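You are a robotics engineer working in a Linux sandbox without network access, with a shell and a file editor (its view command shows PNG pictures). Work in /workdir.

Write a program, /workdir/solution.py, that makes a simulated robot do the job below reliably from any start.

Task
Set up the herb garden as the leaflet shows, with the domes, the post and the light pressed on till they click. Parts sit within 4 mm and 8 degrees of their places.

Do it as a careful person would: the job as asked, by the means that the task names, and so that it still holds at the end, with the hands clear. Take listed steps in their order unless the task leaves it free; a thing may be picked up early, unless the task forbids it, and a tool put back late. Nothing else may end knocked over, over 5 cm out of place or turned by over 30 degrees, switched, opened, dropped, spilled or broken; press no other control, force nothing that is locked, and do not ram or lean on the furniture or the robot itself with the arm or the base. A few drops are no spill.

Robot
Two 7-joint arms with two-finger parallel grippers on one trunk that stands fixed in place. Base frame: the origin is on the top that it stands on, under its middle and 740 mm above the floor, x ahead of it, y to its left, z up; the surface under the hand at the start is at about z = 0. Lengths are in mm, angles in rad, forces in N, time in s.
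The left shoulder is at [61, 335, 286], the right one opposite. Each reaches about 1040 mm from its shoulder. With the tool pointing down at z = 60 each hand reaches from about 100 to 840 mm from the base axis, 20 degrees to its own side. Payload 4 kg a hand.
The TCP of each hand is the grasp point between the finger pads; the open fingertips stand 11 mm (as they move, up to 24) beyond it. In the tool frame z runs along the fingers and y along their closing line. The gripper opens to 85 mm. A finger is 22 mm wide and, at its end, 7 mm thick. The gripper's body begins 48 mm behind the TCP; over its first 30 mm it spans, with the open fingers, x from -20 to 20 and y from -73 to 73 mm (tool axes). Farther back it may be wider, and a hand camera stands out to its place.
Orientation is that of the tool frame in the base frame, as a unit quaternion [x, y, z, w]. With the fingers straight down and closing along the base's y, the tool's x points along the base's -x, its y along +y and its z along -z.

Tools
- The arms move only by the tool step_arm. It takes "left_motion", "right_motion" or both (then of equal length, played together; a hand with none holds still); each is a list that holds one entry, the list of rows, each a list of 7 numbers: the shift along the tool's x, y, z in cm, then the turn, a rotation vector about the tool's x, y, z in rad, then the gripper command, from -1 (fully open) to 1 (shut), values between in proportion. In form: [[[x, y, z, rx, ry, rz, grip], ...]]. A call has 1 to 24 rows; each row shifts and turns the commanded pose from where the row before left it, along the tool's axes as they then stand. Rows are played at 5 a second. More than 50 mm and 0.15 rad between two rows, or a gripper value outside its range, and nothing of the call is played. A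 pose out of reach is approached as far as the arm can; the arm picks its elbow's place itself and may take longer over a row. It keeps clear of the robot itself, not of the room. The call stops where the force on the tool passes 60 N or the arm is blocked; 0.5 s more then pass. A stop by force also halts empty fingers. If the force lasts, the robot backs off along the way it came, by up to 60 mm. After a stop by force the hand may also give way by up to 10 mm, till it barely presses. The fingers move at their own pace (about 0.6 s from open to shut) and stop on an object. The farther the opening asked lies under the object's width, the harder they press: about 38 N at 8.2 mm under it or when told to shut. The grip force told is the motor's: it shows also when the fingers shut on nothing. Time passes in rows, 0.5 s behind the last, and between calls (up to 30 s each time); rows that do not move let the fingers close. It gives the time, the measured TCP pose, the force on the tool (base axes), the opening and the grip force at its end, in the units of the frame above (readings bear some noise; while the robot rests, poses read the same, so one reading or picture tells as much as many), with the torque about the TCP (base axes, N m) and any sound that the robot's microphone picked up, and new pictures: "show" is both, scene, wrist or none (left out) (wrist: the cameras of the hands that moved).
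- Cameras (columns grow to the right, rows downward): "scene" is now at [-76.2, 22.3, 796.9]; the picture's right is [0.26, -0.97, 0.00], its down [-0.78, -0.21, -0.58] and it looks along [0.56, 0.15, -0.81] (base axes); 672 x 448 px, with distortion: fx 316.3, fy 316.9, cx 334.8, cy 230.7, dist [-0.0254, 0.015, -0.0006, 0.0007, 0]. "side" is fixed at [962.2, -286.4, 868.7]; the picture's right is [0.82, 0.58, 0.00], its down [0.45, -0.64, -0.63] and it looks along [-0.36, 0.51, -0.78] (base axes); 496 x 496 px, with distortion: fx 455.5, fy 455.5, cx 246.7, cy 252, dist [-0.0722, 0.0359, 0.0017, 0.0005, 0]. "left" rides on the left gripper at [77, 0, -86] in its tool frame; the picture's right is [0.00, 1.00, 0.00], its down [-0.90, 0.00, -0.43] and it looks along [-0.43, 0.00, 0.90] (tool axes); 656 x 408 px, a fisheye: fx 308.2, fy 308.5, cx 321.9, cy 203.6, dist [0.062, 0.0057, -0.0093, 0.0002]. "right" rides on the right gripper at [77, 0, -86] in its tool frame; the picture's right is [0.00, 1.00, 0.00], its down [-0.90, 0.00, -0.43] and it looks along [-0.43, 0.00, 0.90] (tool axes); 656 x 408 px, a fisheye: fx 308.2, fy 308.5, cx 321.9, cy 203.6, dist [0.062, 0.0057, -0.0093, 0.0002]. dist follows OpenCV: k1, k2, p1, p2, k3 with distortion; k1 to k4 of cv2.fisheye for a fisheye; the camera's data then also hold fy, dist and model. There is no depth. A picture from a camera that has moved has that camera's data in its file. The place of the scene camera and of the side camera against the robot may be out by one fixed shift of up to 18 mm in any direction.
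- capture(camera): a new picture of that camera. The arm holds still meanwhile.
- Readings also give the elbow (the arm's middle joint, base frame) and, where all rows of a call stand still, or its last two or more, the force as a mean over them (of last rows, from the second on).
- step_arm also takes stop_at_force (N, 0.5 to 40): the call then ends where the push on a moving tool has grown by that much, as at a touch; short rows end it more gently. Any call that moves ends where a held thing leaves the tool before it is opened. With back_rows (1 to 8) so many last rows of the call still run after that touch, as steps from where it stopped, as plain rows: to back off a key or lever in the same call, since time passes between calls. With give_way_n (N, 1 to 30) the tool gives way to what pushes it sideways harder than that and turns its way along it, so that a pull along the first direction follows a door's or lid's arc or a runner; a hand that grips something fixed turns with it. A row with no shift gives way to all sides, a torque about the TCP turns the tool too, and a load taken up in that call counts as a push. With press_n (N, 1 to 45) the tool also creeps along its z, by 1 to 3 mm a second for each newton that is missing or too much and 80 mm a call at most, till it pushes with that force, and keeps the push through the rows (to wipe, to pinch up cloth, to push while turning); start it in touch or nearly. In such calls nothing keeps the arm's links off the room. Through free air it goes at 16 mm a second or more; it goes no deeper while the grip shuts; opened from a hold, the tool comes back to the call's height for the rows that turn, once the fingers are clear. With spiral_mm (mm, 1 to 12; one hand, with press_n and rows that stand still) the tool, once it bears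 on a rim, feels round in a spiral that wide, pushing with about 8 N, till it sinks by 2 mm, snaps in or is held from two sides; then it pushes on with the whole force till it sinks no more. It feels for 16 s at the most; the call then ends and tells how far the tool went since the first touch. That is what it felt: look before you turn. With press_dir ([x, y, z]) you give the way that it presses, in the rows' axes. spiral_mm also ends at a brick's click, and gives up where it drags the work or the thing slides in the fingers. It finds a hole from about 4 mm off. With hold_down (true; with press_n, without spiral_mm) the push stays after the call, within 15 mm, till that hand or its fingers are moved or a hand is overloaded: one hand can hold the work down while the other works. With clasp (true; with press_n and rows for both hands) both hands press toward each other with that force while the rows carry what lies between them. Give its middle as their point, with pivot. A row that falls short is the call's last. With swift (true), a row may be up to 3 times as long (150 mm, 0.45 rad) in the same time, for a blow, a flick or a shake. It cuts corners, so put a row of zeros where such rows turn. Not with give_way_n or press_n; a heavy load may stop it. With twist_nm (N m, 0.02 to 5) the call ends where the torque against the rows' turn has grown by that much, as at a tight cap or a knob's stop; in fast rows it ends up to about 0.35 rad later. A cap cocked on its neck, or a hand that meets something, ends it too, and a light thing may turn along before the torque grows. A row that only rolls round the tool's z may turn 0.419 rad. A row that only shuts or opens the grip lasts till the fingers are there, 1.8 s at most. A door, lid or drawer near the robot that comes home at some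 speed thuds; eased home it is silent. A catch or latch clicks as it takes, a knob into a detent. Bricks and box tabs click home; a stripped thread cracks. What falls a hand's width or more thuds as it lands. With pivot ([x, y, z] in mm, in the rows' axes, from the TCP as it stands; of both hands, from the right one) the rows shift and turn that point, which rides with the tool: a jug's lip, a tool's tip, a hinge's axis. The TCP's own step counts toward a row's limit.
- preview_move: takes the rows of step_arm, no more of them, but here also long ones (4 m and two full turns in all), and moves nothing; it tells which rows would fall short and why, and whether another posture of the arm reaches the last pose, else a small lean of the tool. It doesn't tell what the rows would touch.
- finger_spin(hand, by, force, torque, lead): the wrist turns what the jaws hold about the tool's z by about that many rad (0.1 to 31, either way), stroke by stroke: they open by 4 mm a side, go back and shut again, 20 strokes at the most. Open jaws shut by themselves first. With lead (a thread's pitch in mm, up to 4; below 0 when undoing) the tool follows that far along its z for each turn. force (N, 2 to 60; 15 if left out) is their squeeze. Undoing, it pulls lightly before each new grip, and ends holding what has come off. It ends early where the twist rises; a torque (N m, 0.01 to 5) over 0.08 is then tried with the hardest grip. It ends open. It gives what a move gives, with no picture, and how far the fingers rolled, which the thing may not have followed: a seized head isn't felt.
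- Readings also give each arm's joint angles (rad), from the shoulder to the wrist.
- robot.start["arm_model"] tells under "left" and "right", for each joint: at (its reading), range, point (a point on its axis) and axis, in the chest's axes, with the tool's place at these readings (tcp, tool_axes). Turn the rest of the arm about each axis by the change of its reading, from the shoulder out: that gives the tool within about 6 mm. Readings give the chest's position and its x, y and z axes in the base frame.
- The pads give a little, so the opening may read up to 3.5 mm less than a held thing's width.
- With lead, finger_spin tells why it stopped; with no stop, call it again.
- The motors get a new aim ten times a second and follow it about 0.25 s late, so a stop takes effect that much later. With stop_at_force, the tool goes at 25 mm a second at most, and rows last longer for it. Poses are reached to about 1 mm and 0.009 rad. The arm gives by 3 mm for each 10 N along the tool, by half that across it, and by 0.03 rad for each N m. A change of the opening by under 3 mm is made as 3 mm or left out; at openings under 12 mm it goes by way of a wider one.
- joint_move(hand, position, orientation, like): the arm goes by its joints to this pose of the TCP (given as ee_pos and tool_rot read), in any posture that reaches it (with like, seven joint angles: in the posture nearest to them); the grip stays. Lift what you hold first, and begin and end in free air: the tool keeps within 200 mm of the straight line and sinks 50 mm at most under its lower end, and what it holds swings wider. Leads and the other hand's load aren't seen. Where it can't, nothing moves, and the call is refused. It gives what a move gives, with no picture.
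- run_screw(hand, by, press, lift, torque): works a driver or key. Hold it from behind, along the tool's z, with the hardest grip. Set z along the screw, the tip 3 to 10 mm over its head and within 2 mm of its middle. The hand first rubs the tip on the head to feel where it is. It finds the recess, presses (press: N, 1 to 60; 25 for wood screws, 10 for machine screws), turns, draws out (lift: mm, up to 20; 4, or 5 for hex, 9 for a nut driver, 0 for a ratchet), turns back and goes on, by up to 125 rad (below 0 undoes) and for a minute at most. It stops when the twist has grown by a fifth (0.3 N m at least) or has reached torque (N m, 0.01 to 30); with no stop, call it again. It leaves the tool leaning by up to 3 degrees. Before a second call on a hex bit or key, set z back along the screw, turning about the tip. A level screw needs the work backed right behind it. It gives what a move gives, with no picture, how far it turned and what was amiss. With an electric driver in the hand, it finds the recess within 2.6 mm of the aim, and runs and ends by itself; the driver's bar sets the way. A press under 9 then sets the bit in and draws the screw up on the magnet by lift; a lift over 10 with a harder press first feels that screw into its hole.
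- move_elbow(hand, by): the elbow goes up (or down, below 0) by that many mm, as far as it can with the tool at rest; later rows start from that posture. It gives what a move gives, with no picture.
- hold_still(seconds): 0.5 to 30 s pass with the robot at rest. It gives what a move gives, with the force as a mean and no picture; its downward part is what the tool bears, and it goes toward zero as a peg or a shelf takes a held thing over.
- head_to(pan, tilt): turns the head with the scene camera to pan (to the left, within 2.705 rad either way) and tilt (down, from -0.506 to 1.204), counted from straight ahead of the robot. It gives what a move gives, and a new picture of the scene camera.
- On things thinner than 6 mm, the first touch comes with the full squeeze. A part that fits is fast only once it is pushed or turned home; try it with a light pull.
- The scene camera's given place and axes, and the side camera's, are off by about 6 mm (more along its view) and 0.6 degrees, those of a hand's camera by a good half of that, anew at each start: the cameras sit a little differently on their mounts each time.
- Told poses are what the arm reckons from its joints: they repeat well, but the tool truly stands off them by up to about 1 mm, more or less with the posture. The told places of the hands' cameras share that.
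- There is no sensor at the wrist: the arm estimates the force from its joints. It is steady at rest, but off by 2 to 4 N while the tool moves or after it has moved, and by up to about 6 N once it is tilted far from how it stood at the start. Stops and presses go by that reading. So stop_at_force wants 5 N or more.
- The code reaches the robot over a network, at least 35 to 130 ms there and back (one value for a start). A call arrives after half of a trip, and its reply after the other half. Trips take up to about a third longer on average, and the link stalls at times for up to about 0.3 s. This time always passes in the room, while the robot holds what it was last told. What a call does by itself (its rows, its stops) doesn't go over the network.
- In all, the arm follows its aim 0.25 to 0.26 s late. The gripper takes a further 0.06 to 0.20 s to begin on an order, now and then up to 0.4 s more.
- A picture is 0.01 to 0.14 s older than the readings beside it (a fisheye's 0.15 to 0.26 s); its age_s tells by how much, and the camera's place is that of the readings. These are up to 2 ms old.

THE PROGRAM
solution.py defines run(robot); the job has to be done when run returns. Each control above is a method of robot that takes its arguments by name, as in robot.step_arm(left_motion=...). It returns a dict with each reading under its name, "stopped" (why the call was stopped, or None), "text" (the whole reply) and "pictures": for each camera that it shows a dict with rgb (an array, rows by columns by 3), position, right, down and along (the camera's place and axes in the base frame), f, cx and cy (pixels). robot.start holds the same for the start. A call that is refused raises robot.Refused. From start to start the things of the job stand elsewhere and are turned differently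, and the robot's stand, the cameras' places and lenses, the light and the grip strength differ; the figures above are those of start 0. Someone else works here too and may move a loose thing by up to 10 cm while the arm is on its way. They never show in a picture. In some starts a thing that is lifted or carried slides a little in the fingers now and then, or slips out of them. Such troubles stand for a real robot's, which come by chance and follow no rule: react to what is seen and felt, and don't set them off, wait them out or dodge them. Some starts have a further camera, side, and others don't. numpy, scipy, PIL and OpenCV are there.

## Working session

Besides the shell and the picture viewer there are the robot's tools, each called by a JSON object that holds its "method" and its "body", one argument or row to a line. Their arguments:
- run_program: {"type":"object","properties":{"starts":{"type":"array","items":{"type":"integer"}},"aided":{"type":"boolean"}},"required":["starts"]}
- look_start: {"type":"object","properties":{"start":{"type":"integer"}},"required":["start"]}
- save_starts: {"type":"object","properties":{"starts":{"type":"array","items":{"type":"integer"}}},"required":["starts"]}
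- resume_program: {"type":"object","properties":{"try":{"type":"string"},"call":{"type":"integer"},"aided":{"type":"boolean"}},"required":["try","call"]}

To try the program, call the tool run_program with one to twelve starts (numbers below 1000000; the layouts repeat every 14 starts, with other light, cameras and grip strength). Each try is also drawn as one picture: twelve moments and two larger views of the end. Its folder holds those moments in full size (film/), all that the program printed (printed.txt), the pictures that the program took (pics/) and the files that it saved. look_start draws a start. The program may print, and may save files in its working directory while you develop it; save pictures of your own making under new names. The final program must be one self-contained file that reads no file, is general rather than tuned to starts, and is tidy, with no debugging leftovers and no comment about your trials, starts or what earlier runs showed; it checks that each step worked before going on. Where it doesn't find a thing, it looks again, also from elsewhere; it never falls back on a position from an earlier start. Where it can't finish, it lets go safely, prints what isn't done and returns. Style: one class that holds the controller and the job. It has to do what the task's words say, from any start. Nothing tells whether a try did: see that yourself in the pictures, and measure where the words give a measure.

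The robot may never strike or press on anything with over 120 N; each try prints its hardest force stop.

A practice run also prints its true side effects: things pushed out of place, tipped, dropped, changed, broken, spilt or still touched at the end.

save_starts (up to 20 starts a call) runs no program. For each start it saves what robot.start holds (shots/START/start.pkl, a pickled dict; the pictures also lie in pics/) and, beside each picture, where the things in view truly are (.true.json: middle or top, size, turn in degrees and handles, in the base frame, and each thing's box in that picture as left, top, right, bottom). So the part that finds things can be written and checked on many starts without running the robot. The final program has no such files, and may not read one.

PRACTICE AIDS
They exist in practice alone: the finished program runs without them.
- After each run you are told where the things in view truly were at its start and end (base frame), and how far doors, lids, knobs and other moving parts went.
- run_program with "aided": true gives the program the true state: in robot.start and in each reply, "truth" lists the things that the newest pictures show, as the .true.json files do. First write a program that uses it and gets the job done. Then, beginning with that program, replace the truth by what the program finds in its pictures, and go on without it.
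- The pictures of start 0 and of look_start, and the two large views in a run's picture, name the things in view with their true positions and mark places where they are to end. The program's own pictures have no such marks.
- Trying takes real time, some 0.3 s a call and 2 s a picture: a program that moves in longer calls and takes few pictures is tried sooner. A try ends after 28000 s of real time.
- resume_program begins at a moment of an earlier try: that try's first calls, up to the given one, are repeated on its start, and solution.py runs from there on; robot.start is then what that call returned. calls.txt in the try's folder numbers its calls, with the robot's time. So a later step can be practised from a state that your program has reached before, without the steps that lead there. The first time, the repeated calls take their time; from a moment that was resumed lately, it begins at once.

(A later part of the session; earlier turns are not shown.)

```bash
cd /workdir; cat dev/src/b_shapes.py dev/src/b2_lens.py dev/src/b3_colour.py; cat dev/t31.py
```

```text
# ---------------------------------------------------------------- the things

BOARD_TOP = 10.0
DECK_TOP = 82.0
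SOCKET_Y = 73.5
HOLES = (-86.0, 0.0, 86.0)
RIB_X = 43.0


def visible_edges(solids, rims):
    """The edge points of the coloured solids and of the rims, without those that lie within another solid."""
    groups = [(rim, "", np.ones(len(rim.points), bool)) for rim in rims]
    for body in solids:
        if body.colour:
            gaps = [distance(other, body.edges.points, 1.0) for other in solids if other is not body]
            groups.append((body.edges, body.colour, np.min(gaps + [np.ones(len(body.edges.points))], 0) > 0.3))
    merged = Record(**{name: np.vstack([np.empty((0, 3))] + [getattr(edges, name)[kept] for edges, _, kept in groups])
                       for name in ("points", "along", "first", "second")})
    merged.colour = np.array([colour for _, colour, kept in groups for _ in range(kept.sum())], str)
    merged.sharp = (merged.colour == "") | ((merged.first * merged.second).sum(1) < 0.7)
    return merged


def kind(name, solids, rims=(), lies=(), rests=(), tilts=(0,), rolls=(0,), twins=(np.eye(4),), is_round=False):
    """A kind of thing.

    Other than upright, it can be set down turned about its x axis by `lies`, and is often found turned by `rests`.
    After a fall it may be turned by any of the `tilts` about x and `rolls` about y. `twins` are moves that hardly show.
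    """
    corners = np.vstack([body.corners for body in solids])
    middle = (corners.min(0) + corners.max(0)) / 2

    def resting(about_x, about_y=(0,)):
        ways = [turn("x", tilt) @ turn("y", roll) @ shift(*-middle) for tilt in about_x for roll in about_y]
        return [shift(z=-apply(way, corners)[:, 2].min()) @ way for way in ways]

    return Record(name=name, solids=solids, edges=visible_edges(solids, rims), corners=corners, middle=middle,
                  radius=np.linalg.norm(corners - middle, axis=1).max(), skin=skin(solids, 7.0), round=is_round,
                  stands=resting((0, *lies)), rests=resting((0, *lies, *rests)), tumbles=resting(tilts, rolls),
                  twins=twins, grips=[], button=None)


ANY_TILT = range(0, 181, 20)
TANK = kind("tank", [box(135, 58, 0, 78, 28, colour="white"), box(21.8, 16.5, 0, 78, y=SOCKET_Y, colour="white")],
            [opening_rim(outline(131.3, 54.2, 26, 78)), opening_rim(trapezium(14.7, 10.6, 9.5, 78, SOCKET_Y))],
            twins=turn("z", [0, 180]))
DECK = kind("deck", [box(134.8, 58, 5.5, 10, 28, colour="black"), box(130, 53, 0, 5.5, 24, colour="black"),
                     box(2.5, 17, 10, 23, x=RIB_X), box(2.5, 17, 10, 23, x=-RIB_X)],
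            [opening_rim(circle(19.7, 10, x)) for x in HOLES], tilts=range(-45, 46, 15), rolls=range(-24, 25, 12))
BASKET = kind("basket", [lathe((12.3, 0), (19.5, 39), colour="white"), lathe((24.6, 39), (24.6, 41), colour="white"),
                         lathe((21.8, 41), (21.8, 52), colour="white")], [opening_rim(circle(18.1, 52))],
              lies=[74, 180], tilts=ANY_TILT, is_round=True)
PLUG = kind("plug", [lathe((8, 0), (14.3, 40), (14.3, 56), colour="brown")], lies=[82, 180],
            tilts=ANY_TILT, is_round=True)
DOME = kind("dome", [lathe((24.3, 0), (24.4, 11.5), (23.3, 17), (21.2, 22.3), (16.7, 27.8), colour="blue")],
            lies=[113, 180], rests=[20], tilts=ANY_TILT, is_round=True)
POST = kind("post", [solid(trapezium(14, 10, 9, 0), trapezium(14, 10, 9, 35), colour="black"),
                     solid(trapezium(11.3, 7.9, 6.8, 35), trapezium(11.3, 7.9, 6.8, 199), colour="white")],
            [opening_rim(trapezium(11.3, 7.9, 6.8, 35))], lies=[90], tilts=range(30, 151, 12),
            twins=turn("z", [0, 102, 180, 258]))
LIGHT = kind("light", [box(115, 26.5, 2, 20, 23, colour="white"), box(15.7, 17, 5, 20, y=43, colour="white"),
                       box(19, 14.4, 0, 22, y=SOCKET_Y, colour="white")],
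             tilts=range(-80, 81, 20), rolls=range(-36, 37, 12))
PARTS_BOARD = kind("parts board", [box(130, 150, 0, 9.5, 12, colour="green"), box(18, 115, 9.5, 24, x=-22),
                                   box(16, 3, 9.5, 26, x=104, y=62), box(16, 3, 9.5, 26, x=104, y=-29)],
                   [opening_rim(shift(y=y)[:3, 3] + circle(11.4, 24, -22)) for y in (-90, 0, 90)],
                   twins=turn("z", [0, 90, 180, 270]))
FAR_BOARD = kind("far board", [box(140, 150, 0, 9.5, 12, colour="green")], twins=turn("z", [0, 90]))

LEAFLET = kind("leaflet", [solid(outline(210, 10, 0, 0, y=-10), outline(210, 8, 0, 8, y=-12), colour="white"),
                           solid(outline(210, 1, 0, 8, y=-5), outline(210, 1, 0, 80, y=-41), colour="white"),
                           solid(outline(210, 95, 0, 0, y=-97), outline(210, 2, 0, 268, y=-137))],
               twins=shift(np.arange(-80, 81, 40)))

SCENERY = (PARTS_BOARD, FAR_BOARD, LEAFLET)

# Room that the left hand leaves to its own arm's foot and to the head's mast.
TRUNK = kind("trunk", [box(50, 50, 0, 340, 50, x=60, y=332), box(60, 60, 0, 900, 60, x=-25)])
# Room that is left free round a part for the hand to get at it.
ELBOW_ROOM = kind("elbow room", [box(110, 110, 0, 100, 110)])


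# ---------------------------------------------------------------- gripping and fitting

def grip_family(point, headings, pitches, width, depth, squeeze, play, cost=0.0, fits=True, aside=0.0, skew=0.0,
                roll=0.0):
    """Grips that close on a point of a thing, `depth` behind the fingertips.

    The jaws come `play` wider than the thing and shut to `squeeze` under its width. With `aside`, a pitched
    finger meets the point that much nearer to its lower corner. With `skew` they come turned by that angle and
    straighten the thing as they shut. A `roll` of 90 degrees has them close along the thing's z axis. `fits` tells
    whether the grips serve to fit the thing.
    """
    def tool(heading, pitch):
        return (shift(*point) @ turn("z", heading) @ turn("x", roll) @ pointing(0, 0, 0, 0, pitch)
                @ shift(x=aside * np.sign(pitch), z=depth - fingertip(width)))

    return [Record(tool=tool(heading + skew, pitch), hold=tool(heading, pitch), width=width,
                   wide=min(width + play, 85.0), shut=max(width - squeeze, 0.0), cost=cost + min(abs(pitch), 80) / 12,
                   fits=fits)
            for heading in headings for pitch in pitches]


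def both_ways(*angles):
    return [sign * angle for angle in angles for sign in (1, -1)]


def low_grips(x, y, headings, pitches, width, floor, **options):
    """Grips on a low thing whose fingers end just over the floor, however they are pitched."""
    return [grip for pitch in pitches for grip in
            grip_family((x, y, floor + 11 * abs(np.sin(np.radians(pitch)))), headings, [pitch], width, 0.0, **options)]


AROUND = range(0, 360, 15)
DECK.grips = [grip for x in (RIB_X, -RIB_X) for grip in
              low_grips(x, 0, (90, 270), [0] + both_ways(8, 16, 24), 5.0, 12.0, squeeze=5, play=26)]
UPTURNED = both_ways(*range(90, 180, 15)) + [180]
BASKET.grips = (grip_family((0, 0, 48.5), AROUND, [0, 10, -10], 43.5, 4.0, 5, 22)
                + grip_family((0, 0, 48.5), AROUND, both_ways(*range(20, 81, 10)), 49.0, 9.0, 6, 18, 1.0)
                + grip_family((0, 0, 37), AROUND, UPTURNED, 49.0, 7.0, 6, 18, fits=False))
PLUG.grips = (grip_family((0, 0, 49), AROUND, [0] + both_ways(*range(10, 81, 10)), 29.0, 6.5, 5, 20)
              + grip_family((0, 0, 43), AROUND, UPTURNED, 29.0, 5.0, 5, 20, fits=False)
              + grip_family((0, 0, 12), AROUND, UPTURNED[-5:], 22.0, 6.0, 6, 20, 5.0, fits=False)
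              + [grip for roll in (90, -90) for grip in
                 grip_family((0, 0, 28), AROUND, [0], 56.0, 4.5, 5, 16, 10.0, fits=False, roll=roll)])
DOME.grips = (grip_family((0, 0, 2.5), AROUND, [0], 48.0, 0.0, 9, 18)
              + grip_family((0, 0, 4.0), AROUND, both_ways(10), 48.0, 0.0, 9, 18, 1.0)
              + [grip for pitch in (20, 30, 40) for grip in
                 grip_family((0, 0, 2 + 5 * np.sin(np.radians(pitch))), AROUND, both_ways(pitch), 48.0, 0.0, 9, 18,
                             pitch / 10, aside=6.0)]
              + grip_family((0, 0, 13), AROUND, both_ways(50, 60, 70), 48.0, 6.0, 9, 18, 12.0)
              + grip_family((0, 0, 10), AROUND, both_ways(75) + UPTURNED, 48.0, 7.0, 9, 18, fits=False))
POST.grips = (grip_family((0, 0, 188), (0, 180), [0] + both_ways(10, 20, 30), 14.0, 14.0, 14, 26)
              + [grip for z, depth in product((20, 55, 95, 115, 140, 185), (9.5, 5.5, 3.5))
                 for heading, width in (((90, 28), (0, 18)) if z < 35 else ((90, 24), (0, 14)))
                 for grip in grip_family((0, 0, z), (heading, heading + 180),
                                         both_ways(70, 80, 90) if z > 90 else both_ways(90, 100, 110), width, depth,
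                                         width, 24, 9.5 - depth + abs(z - 95) / 5 + 15 * (z < 90), False)])
LIGHT.grips = (low_grips(0, SOCKET_Y, (90, 270), [0] + both_ways(10, 20, 30), 38.0, 4.0, squeeze=38, play=24)
               + [grip for skew in (0, 12, -12, 24, -24) for x, y, heading, width in
                  ((0, SOCKET_Y, 90, 38.0), (0, 46, 90, 30.0), (42, 0, 0, 54.0), (-42, 0, 0, 54.0),
                   (70, 0, 0, 54.0), (-70, 0, 0, 54.0))
                  for grip in low_grips(x, y, (heading, heading + 180), (0, 25, 40, 50, 56, 61), width, 2.5,
                                        squeeze=width, play=26 + abs(skew), fits=False, skew=skew,
                                        cost=abs(skew) / 3 + np.hypot(x, y - 10) / 20)])


def goes_in(part, lead, entry, inside, ledge=0, push=0, button=None, foot=(0, 0, 0)):
    """Tells how a part goes into its seat.

    It is brought `lead` above the seat. From `entry` down a rim can catch its `foot`, and under `inside` it is surely
    in. What surrounds the seat reaches up to `ledge` on the part. A `push` in N sets it, and a part that clicks can
    also be pressed home on its `button`.
    """
    vars(part).update(lead=lead, entry=entry, inside=inside, ledge=ledge, push=push, button=button, foot=np.array(foot))


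goes_in(DECK, 35, 6, 3.5, push=8)
goes_in(BASKET, 60, 39, 5, ledge=39)
goes_in(PLUG, 70, 49, 5, ledge=49)
goes_in(DOME, 40, 9, 4, ledge=-1, push=22, button=(0, 0, 28.5))
goes_in(POST, 55, 28, 16, push=30, button=(0, 0, 199))
goes_in(LIGHT, 40, 17, 12.5, push=34, button=(0, SOCKET_Y, 22), foot=(0, SOCKET_Y, 0))

APPROACH = 55.0
LIFT = 45.0
REGRIP_COST = 20.0
PARKED = pointing(470, 420, 400, -45)

# Places, headings and tilts of the tool from which the hand camera sees the whole work area from all sides.
SURVEY = [(520, 330, 200, -90, 40), (330, 170, 230, -80, 0), (300, 300, 200, -130, 15), (400, 200, 200, 0, 15),
          (500, 200, 190, 0, -25), (600, 170, 250, -50, 20), (760, 260, 200, -20, 40), (850, 150, 190, 20, 50),
          (570, 230, 250, 60, 25), (560, 100, 200, 90, 40), (380, 100, 190, 95, 25), (340, 250, 240, 90, 0)]
UNKNOWN = kind("unknown", [box(520, 200, 0, 120, x=620, y=200),
                           solid(outline(320, 125, 0, 0, 580, -100), outline(320, 55, 0, 280, 580, -170))])


# ---------------------------------------------------------------- pictures

def to_pixels(lens, local):
    """The fisheye's pixels for points in the camera's frame."""
    off_axis = np.hypot(local[..., 0], local[..., 1])
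    angle = np.minimum(np.arctan2(off_axis, local[..., 2]), 1.5)
    scale = angle * np.polyval(lens.curve, angle * angle) / np.maximum(off_axis, 1e-9)
    return lens.centre + lens.focal * scale[..., None] * local[..., :2]


def project(view, points):
    return to_pixels(view.lens, (points - view.camera[:3, 3]) @ view.camera[:3, :3])


def sample(image, pixels):
    """An image's values between its pixels; zero outside it."""
    flat = pixels.reshape(-1, 2).astype(np.float32)
    padded = np.zeros((len(flat) // 1024 + 1, 1024, 2), np.float32)
    padded.reshape(-1, 2)[:len(flat)] = flat
    values = cv2.remap(image, padded, None, cv2.INTER_LINEAR)
    return values.reshape(-1, *image.shape[2:])[:len(flat)].reshape(pixels.shape[:-1] + image.shape[2:])


def shadow(view, solids, pose, grow=0):
    """The pixels that solids cover."""
    mask = np.zeros(view.image.shape[:2], np.uint8)
    for body in solids:
        points = apply(pose, np.vstack([body.corners, body.edges.points]))
        ahead = unit(points - view.camera[:3, 3]) @ view.camera[:3, 2] > 0.2
        if ahead.sum() > 2:
            cv2.fillConvexPoly(mask, cv2.convexHull(np.round(project(view, points[ahead])).astype(np.int32)), 1)
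    return cv2.dilate(mask, np.ones((2 * grow + 1,) * 2, np.uint8)) if grow else mask


def blocked(eye, points, solids, pose):
    """Whether solids stand between the eye and the points."""
    back = inverse(pose)
    eye, points = apply(back, [eye])[0], apply(back, points)
    way = points - eye
    length = np.linalg.norm(way, axis=1)
    out = np.zeros(len(points), bool)
    for body in solids:
        middle = (body.low + body.high) / 2 - eye
        near = np.flatnonzero(np.linalg.norm(np.cross(way, middle), axis=1) / length
                              < np.linalg.norm(body.high - body.low) / 2)
        slope = way[near] @ body.normals.T
        with np.errstate(divide="ignore", invalid="ignore"):
            crossing = (body.offsets - 0.3 - body.normals @ eye) / slope
        enter = np.where(slope <= 0, crossing, 0).max(1, initial=0)
        leave = np.where(slope > 0, crossing, 1).min(1, initial=1)
        out[near] |= (enter < leave) & (enter < 1 - 0.5 / length[near])
    return out


# Each colour's log red/green, log blue/green and log green, how the first two follow the third, and the spreads.
PALETTE = {"wood": ([0.115, -0.215, 4.7], [-0.08, 0.10], [0.035, 0.045, 0.45]),
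           "green": ([-0.215, -0.19, 4.2], [0.0, 0.03], [0.04, 0.055, 0.5]),
           "brown": ([0.37, -0.27, 3.15], [0.0, -0.06], [0.10, 0.10, 0.45]),
           "blue": ([-0.17, 0.045, 4.85], [0.0, 0.0], [0.035, 0.04, 0.3]),
           "white": ([-0.02, 0.01, 4.6], [-0.06, 0.05], [0.035, 0.04, 0.55]),
           "black": ([0.03, 0.03, 2.6], [0.0, 0.0], [0.11, 0.11, 0.38])}


def colour_shares(image):
    """For each colour, how likely each pixel of a white-balanced picture has it, from 0 to 255."""
    red, green, blue = cv2.split(np.log(image + 6))
    shares = {}
    for name, (middle, slope, spread) in PALETTE.items():
        light = green - middle[2]
        miss = (((red - green - middle[0] - slope[0] * light) / spread[0]) ** 2
                + ((blue - green - middle[1] - slope[1] * light) / spread[1]) ** 2 + (light / spread[2]) ** 2)
        shares[name] = (1 + miss / 8) ** -5
    total = sum(shares.values()) + 3e-4
    return {name: np.round(255 * share / total).astype(np.uint8) for name, share in shares.items()}


MOUNT_SPREAD = (4, 4, 4, 0.5, 0.5, 0.5)
FLAT = (8, 8, 0.05, 0.03, 0.03, 6)
LOOSE = (8, 8, 4, 8, 8, 10)
IN_SEAT = (1.5, 1.5, 3, 2, 2, 2)
STEADY = (1.5, 1.5, 0.7, 0.05, 0.05, 0.3)
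CELL = 5.0
GRID = np.stack(np.meshgrid(np.arange(70, 1180, CELL), np.arange(-140, 470, CELL), np.arange(0, 150, CELL),
                            indexing="ij"), -1).astype(np.float32)


def template(part, rest):
    """Pairs of points for a resting thing, one just inside it and one beside it, and the colour of the first."""
    coloured = [body for body in part.solids if body.colour]
    chance, corners = np.random.default_rng(0), apply(rest, np.vstack([body.corners for body in coloured]))
    inner = chance.uniform(corners.min(0), corners.max(0), (20000, 3))
    angle = chance.uniform(0, 2 * np.pi, len(inner))
    pairs = np.stack([inner, inner + (10 + part.radius / 20) * np.c_[np.cos(angle), np.sin(angle), 0 * angle]], 1)
    depth = np.array([distance(body, apply(inverse(rest), inner), 20.0) for body in coloured])
    beside = np.min([distance(body, apply(inverse(rest), pairs[:, 1]), 20.0) for body in part.solids], 0)
    good = np.flatnonzero((depth.min(0) < -2) & (beside > 4) & (inner[:, 2] < 130))[:160]
    return pairs[good], np.array([list(PALETTE).index(body.colour) for body in coloured])[depth[:, good].argmin(0)]
exec(open('/workdir/dev/kit.py').read())
# the whole job's planning and routing on made-up layouts, with perfect sight
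import io,contextlib
np.set_printoptions(precision=0)
class Mock(HerbGarden):
    def setpose(self,T,j):
        self.reply=dict(self.reply); self.reply['left_ee_pos']=T[:3,3]-self.biases[0]; self.reply['left_tool_rot']=Rotation.from_matrix(T[:3,:3]).as_quat(); self.reply['left_joint angles']=j
    def wait(self,s): pass
    def play(self,poses,hand='left',**o):
        for T in self.densified(np.concatenate([[self.tool()],poses]))[1:]:
            j,m=self.solve(T[None],self.joints(),5)
            if m[0]>6: self.setpose(self.forward(j)[0][0],j[0]); self.log.append('short')
            else: self.setpose(T,j[0])
        w=self.opening
        if self.grip and self.opening==self.grip.shut and self.grip.shut!=self.grip.wide and self.gripping: w=self.grip.width
        self.reply['left_gripper_width']=w
    gripping=False
    def fetch(self,t,grip):
        self.log.append(t.kind.name[0].upper()+('' if grip.fits else '~')); self.gripping=True; super().fetch(t,grip)
    def look(self):
        if self.held: self.held.pose=self.tool()@self.held.in_hand
        return Record(clear=np.ones(1))
    def look_from(self,tools):
        if len(tools)<3: self.log.append('few views')
        for T in tools:
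            try: self.travel(T)
            except Setback as e: self.log.append('look:'+str(e)[:9]); self.rise()
        return []
    def check(self,*a,**k): return np.eye(4)
    def follow(self,*a,**k): return True
    def fit(self,*a,**k): pass
    def agreement(self,*a): return 1,100
    def check_key(self,*a): pass
    def fit_in_hand(self,v): return 1
    def push_home(self,t,h,e): t.clicked=bool(t.kind.button)
    def search(self,views=()):
        for t in self.missing(): t.pose=t.last
    def nudge(self,t):
        self.log.append('nudge'); s,e=self.plan_nudge(t); self.travel(s@shift(z=-APPROACH),0.0); self.line(s); self.line(e); t.pose=shift(*(e-s)[:3,3])@t.pose; self.rise()
    def recover(self):
        self.log.append('!'+str(sys.exc_info()[1])[:30])
        st=dict(things=[dict(name=t.kind.name,pose=t.pose,last=t.last,in_hand=t.in_hand,seated=t.seated,clicked=t.clicked,fell=t.fell) for t in self.things],held=self.things.index(self.held) if self.held else None,mount=self.mount,gain=self.gain,table=self.table,reply=self.reply,seats=[self.things.index(s.thing) if s.thing else None for s in self.seats],grip=self.grip and vars(self.grip),opening=self.opening,bias=np.mean(self.biases,0),aim=self.aim)
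        os.makedirs('/tmp/mock',exist_ok=True); pickle.dump(st,open('/tmp/mock/plan%03d.pkl'%(seed*10+min(9,len(self.failed_aims))),'wb'))
        super().recover()
seeds=iter(eval(sys.argv[1])); t00=time.time(); runs=sorted(glob.glob('runs/03[23]_*'))
for seed in seeds:
    if time.time()-t00>float(sys.argv[2]): break
    rng=np.random.default_rng(seed); U=rng.uniform
    g=restore_plan(runs[rng.integers(len(runs))],12); g.__class__=Mock; g.log=[]; g.robot.Refused=KeyboardInterrupt
    def free(t,P,gap=8):
        t.pose=None; ok=g.gaps(shift(z=12)@P[None],t.kind.skin,g.obstacles())[0]>gap and g.gaps(P[None],t.kind.skin,[o for o in g.obstacles() if o.kind is not FAR_BOARD])[0]>gap; t.pose=P; return ok and g.inland(apply(P,t.kind.corners)).min()>-10
    fb,deck,light,tank=g.of_kind(FAR_BOARD,DECK,LIGHT,TANK)
    while True:
        B=shift(U(800,935),U(165,235))@turn('z',U(-14,14)); fb.pose=B; deck.pose=light.pose=None
        if not free(tank,shift(U(520,615),U(155,250))@turn('z',90*rng.integers(4)+U(-35,35))@shift(y=-16)): continue
        if g.gaps(B[None],FAR_BOARD.skin,[tank])[0]<5: continue
        if not free(deck,B@shift(-72,U(-20,50)*(U()<.3),10)@turn('z',90+U(-8,8)),3): continue
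        if free(light,B@shift(U(80,155),U(-70,70),10)@turn('z',U(0,360))@shift(y=-30.7)) and centre(light)[0]<float(sys.argv[3]): break
    t0=time.time(); info='tank %s %4.0f light %s %4.0f'%(centre(tank)[:2],heading_of(tank.pose),centre(light)[:2],heading_of(light.pose))
    out=io.StringIO()
    with contextlib.redirect_stdout(out): g.run()
    print(seed,info,out.getvalue().splitlines()[-1][:16],'%.0fs'%(time.time()-t0),' '.join(k for k,_ in __import__('itertools').groupby(g.log))[:230],flush=True)
```

```bash
cd /workdir; cat dev/src/d1_look.py dev/src/d2_fit.py
```

```text
    # ------------------------------------------------------------ taking pictures

    def look(self):
        self.wait(0.5)
        if self.held:
            self.held.pose = self.tool() @ self.held.in_hand
        picture = self.listen(self.robot.capture(camera="left"))["pictures"]["left"]
        self.note_bias(picture)
        return self.make_view(picture, self.tool(), self.width())

    def look_from(self, tools):
        """Views from those of the tool poses that the arm gets to."""
        views = []
        for tool in tools:
            try:
                self.travel(tool)
            except Setback:
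                self.rise()
            views.append(self.look())
            if self.held:
                views[-1].clear *= shadow(views[-1], self.held.kind.solids, self.held.pose, 5) == 0
        return views

    def vantages(self, point, count, away=170.0):
        """Tool poses from which the camera sees a point from sides as different as can be."""
        heading, tilt = (grid.ravel() for grid in np.meshgrid(np.arange(0, 360, 30), [-15, 0, 20, 40, 55]))
        tools = np.concatenate([pointing(*point, heading, tilt) @ shift(z=-away - more) for more in (0, 70, 140)])
        joints, miss = self.solve(tools)
        things, eyes = self.hazards(), apply(tools, [CAMERA])[:, 0]
        cost = (self.strain(joints, miss) + self.crossing(joints) + np.linalg.norm(eyes - point, axis=1) / 30
                + np.tile(tilt, 3) / 15)
        points = self.moving_points(0.0, 40.0, 85.0)
        room = np.min([self.room(shift(z=up) @ tools, points, things) for up in (0, 40, 80, 120)], 0)
        cost[(room < 20) | (self.arm_room(joints, things) < 15)] = np.inf
        for thing in self.obstacles():
            if min(distance(body, apply(inverse(thing.pose), [point]), 15.0)[0] for body in thing.kind.solids) > 10:
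                cost += 15 * np.array([blocked(eye, [point], thing.kind.solids, thing.pose)[0] for eye in eyes])
        ways, chosen, at = unit(eyes - point), [], self.joints()
        while len(chosen) < count and np.isfinite(cost).any():
            chosen.append(np.argmin(cost + 1.5 * np.abs(joints - at).max(1)))
            cost = cost + 25 * np.exp((ways @ ways[chosen[-1]] - 1) / 0.15)
            at = joints[chosen[-1]]
        return tools[chosen]

    def make_view(self, picture, tool, width):
        told = motion(picture["position"], rotvec(np.c_[picture["right"], picture["down"], picture["along"]]))
        lens = Record(centre=np.array([picture["cx"], picture["cy"]]), focal=np.array([picture["f"], picture["fy"]]),
                      curve=np.r_[picture["dist"][::-1], 1.0])
        view = Record(told=told, lens=lens, tool=tool, width=width, plain=picture["rgb"])
        self.develop(view)
        return view

    def develop(self, view):
        """Balances a view's colours, and marks the pixels that neither the fingers nor the lens's rim hide."""
        view.camera = view.told @ self.mount
        view.image = cv2.GaussianBlur((view.plain * self.gain).astype(np.float32), (0, 0), 0.6)
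        view.shares = colour_shares(view.image)
        rows, columns = view.image.shape[:2]
        across, down = np.meshgrid(np.arange(columns), np.arange(rows))
        aside = np.abs(across - view.lens.centre[0])
        inside = (np.hypot(aside, down - view.lens.centre[1]) < 0.525 * columns) & ((down < 0.9 * rows) | (aside < 35))
        fingers = shadow(view, finger_solids(view.width), view.tool, 3 if self.calibrated else 12)
        view.clear = (inside & (fingers == 0)).astype(np.float32)

    def balance(self, views):
        """Sets the colour gains by the table's wood."""
        floor = np.stack(np.meshgrid(np.arange(150, 1000, 10), np.arange(-20, 380, 10), 0), -1).reshape(-1, 3)
        colours = np.vstack([sample(view.image, pixels)[sample(view.clear, pixels) > 0.99]
                             for view in views for pixels in [project(view, floor)]]) / self.gain + 1
        tints = np.log(colours[:, ::2] / colours[:, 1:2])
        tint = np.array([0.22, -0.3])
        for reach in (0.2, 0.15, 0.1, 0.08, 0.08, 0.08):
            wood = (np.linalg.norm(tints - tint, axis=1) < reach) & (colours[:, 1] > np.median(colours[:, 1]) * 0.7)
            tint = np.median(tints[wood], 0)
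        self.gain = np.exp([0.12 - tint[0], 0, -0.23 - tint[1]]) * 110 / np.median(colours[wood, 1])

    # ------------------------------------------------------------ fitting models to pictures

    def in_sight(self, view, thing, points):
        """Which of a thing's points the view shows."""
        eye = view.camera[:3, 3]
        seen = sample(view.clear, project(view, points)) > 0.99
        for other in [thing] + [other for other in self.things if other is not thing and other.pose is not None]:
            way, middle = points[seen] - eye, apply(other.pose, [other.kind.middle])[0] - eye
            if len(way) and np.linalg.norm(np.cross(unit(way), middle), axis=1).min() < other.kind.radius:
                seen[seen] = ~blocked(eye, points[seen], other.kind.solids, other.pose)
        return seen

    def match_edges(self, view, thing, reach):
        """Looks across each visible edge of the model, `reach` mm either way, for the picture's edge."""
        edges, eye = thing.kind.edges, view.camera[:3, 3]
        way = edges.points - apply(inverse(thing.pose), [eye])[0]
        first, second = (edges.first * way).sum(1) < 0, (edges.second * way).sum(1) < 0
        index = np.flatnonzero((first != second) | (first & edges.sharp))
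        index = index[self.in_sight(view, thing, apply(thing.pose, edges.points[index]))]
        if len(index) < 4:
            return None
        points, axes = apply(thing.pose, edges.points[index]), thing.pose[:3, :3].T
        pixels = project(view, points)
        slopes = np.stack([project(view, points + 0.1 * step) - pixels for step in np.eye(3)], -1) / 0.1
        along = np.einsum("nab,nb->na", slopes, edges.along[index] @ axes)
        across = unit(along[:, ::-1] * [1, -1])
        pull = np.einsum("na,nab->nb", across, slopes)
        outward = np.where((pull * ((edges.first + edges.second)[index] @ axes)).sum(1) < 0, -1.0, 1.0)[:, None]
        across, pull = across * outward, pull * outward
        span = np.maximum(reach * np.linalg.norm(pull, axis=1), 2.0)[:, None]
        steps = np.arange(-np.ceil(span.max()) - 3, np.ceil(span.max()) + 3.1, 0.5)
        line = pixels[:, None] + steps[:, None] * across[:, None]
        band = line[:, :, None] + np.array([-0.3, 0, 0.3])[:, None] * along[:, None, None]
        change = np.linalg.norm(gaussian_filter1d(np.sqrt(sample(view.image, band).mean(2)), 1.6, 1, order=1), axis=2)
        leaving = np.zeros_like(change)
        for colour in set(edges.colour[index]) - {""}:
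            chosen = edges.colour[index] == colour
            share = sample(view.shares[colour], line[chosen]) / 255
            leaving[chosen] = np.maximum(-10 * gaussian_filter1d(share, 4.0, 1, order=1), 0)
        strength = change / (change + 0.15) * (0.4 + leaving) * (sample(view.clear, line) > 0.99)
        peaks = (change >= np.roll(change, 1, 1)) & (change > np.roll(change, -1, 1)) & (np.abs(steps) <= span)
        merit = peaks * strength * np.exp(-(steps / span) ** 2)
        row, best = np.arange(len(index)), np.clip(merit.argmax(1), 1, len(steps) - 2)
        before, at, after = (change[row, best + step] for step in (-1, 0, 1))
        offset = steps[best] + 0.25 * np.clip((before - after) / np.minimum(before - 2 * at + after, -1e-6), -1, 1)
        return Record(index=index, points=points, pull=pull, offset=offset, span=span[:, 0],
                      strength=(peaks * strength)[row, best], outline=(first != second)[index],
                      length=np.minimum(np.linalg.norm(along, axis=1), 8.0) / 8)

    def fit(self, things, views, spreads, reaches, frames=None, mount=False):
        """Moves the things, and with `mount` the camera on the hand, till their edges meet those in the views.

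        `spreads` tell how far each thing is expected to shift (mm) and turn (degrees) along the axes of its frame.
        Things that share a single spread move as one body.
        """
        def leverage(found, frame):
            pull = found.pull @ frame[:3, :3]
            return np.c_[pull, np.cross(apply(inverse(frame), found.points), pull)]

        frames = frames or [shift(*apply(thing.pose, [thing.kind.middle])[0]) for thing in things]
        numbers = np.minimum(np.arange(len(things)), len(spreads) - 1)
        starts = [thing.pose for thing in things]
        scale = np.r_[1.0, 1.0, 1.0, np.radians([1, 1, 1])]
        prior = np.diag(1 / (np.vstack([spreads, MOUNT_SPREAD]) * scale).ravel() ** 2)
        state = np.zeros((len(spreads) + 1, 6))
        mounted = self.mount
        for reach in reaches:
            slopes, offsets, weights, widths = [np.empty((0, state.size))], [[]], [[]], [[]]
            for number, thing in zip(numbers, things):
                for view in views:
                    found = self.match_edges(view, thing, reach)
                    if found:
                        block = np.zeros((len(found.index),) + state.shape)
                        block[:, number] = leverage(found, frames[number])
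                        if mount:
                            block[:, -1] = -leverage(found, view.camera)
                        slopes.append(block.reshape(len(block), -1))
                        offsets.append(found.offset)
                        weights.append(found.strength * found.length)
                        widths.append(found.span)
            slopes, offsets, weights, widths = map(np.concatenate, (slopes, offsets, weights, widths))
            step = np.zeros(state.size)
            for share in (1.0, 0.6, 0.4, 0.3, 0.3):
                width = np.maximum(share * widths, 0.7)
                weighted = slopes.T * weights / (1 + ((offsets - slopes @ step) / width) ** 2) ** 2 / (0.6 + width) ** 2
                step = np.linalg.solve(weighted @ slopes + prior, weighted @ offsets - prior @ state.ravel())
            state += step.reshape(state.shape)
            moves = motion(state[:, :3], state[:, 3:])
            for number, thing, start in zip(numbers, things, starts):
                thing.pose = frames[number] @ moves[number] @ inverse(frames[number]) @ start
            if mount:
                self.mount = mounted @ moves[-1]
                for view in views:
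                    view.camera = view.told @ self.mount

    def agreement(self, things, views):
        """From 0 to 1, how well the views bear out the things' outlines and colours, and how much they show."""
        met = shown = 0.0
        for thing, view in product(things, views):
            found = self.match_edges(view, thing, 2.5)
            if found:
                weight = found.length * np.where(found.outline, 1.0, 0.45)
                close = np.exp(-(found.offset / found.span) ** 2)
                full = 0.42 if thing.kind is POST and lean(thing.pose) < 30 else 0.6  # upright, it mirrors the table
                met += (weight * close * np.minimum(found.strength / full, 1)).sum()
                shown += weight.sum()
        return met / (shown + 1), shown
```

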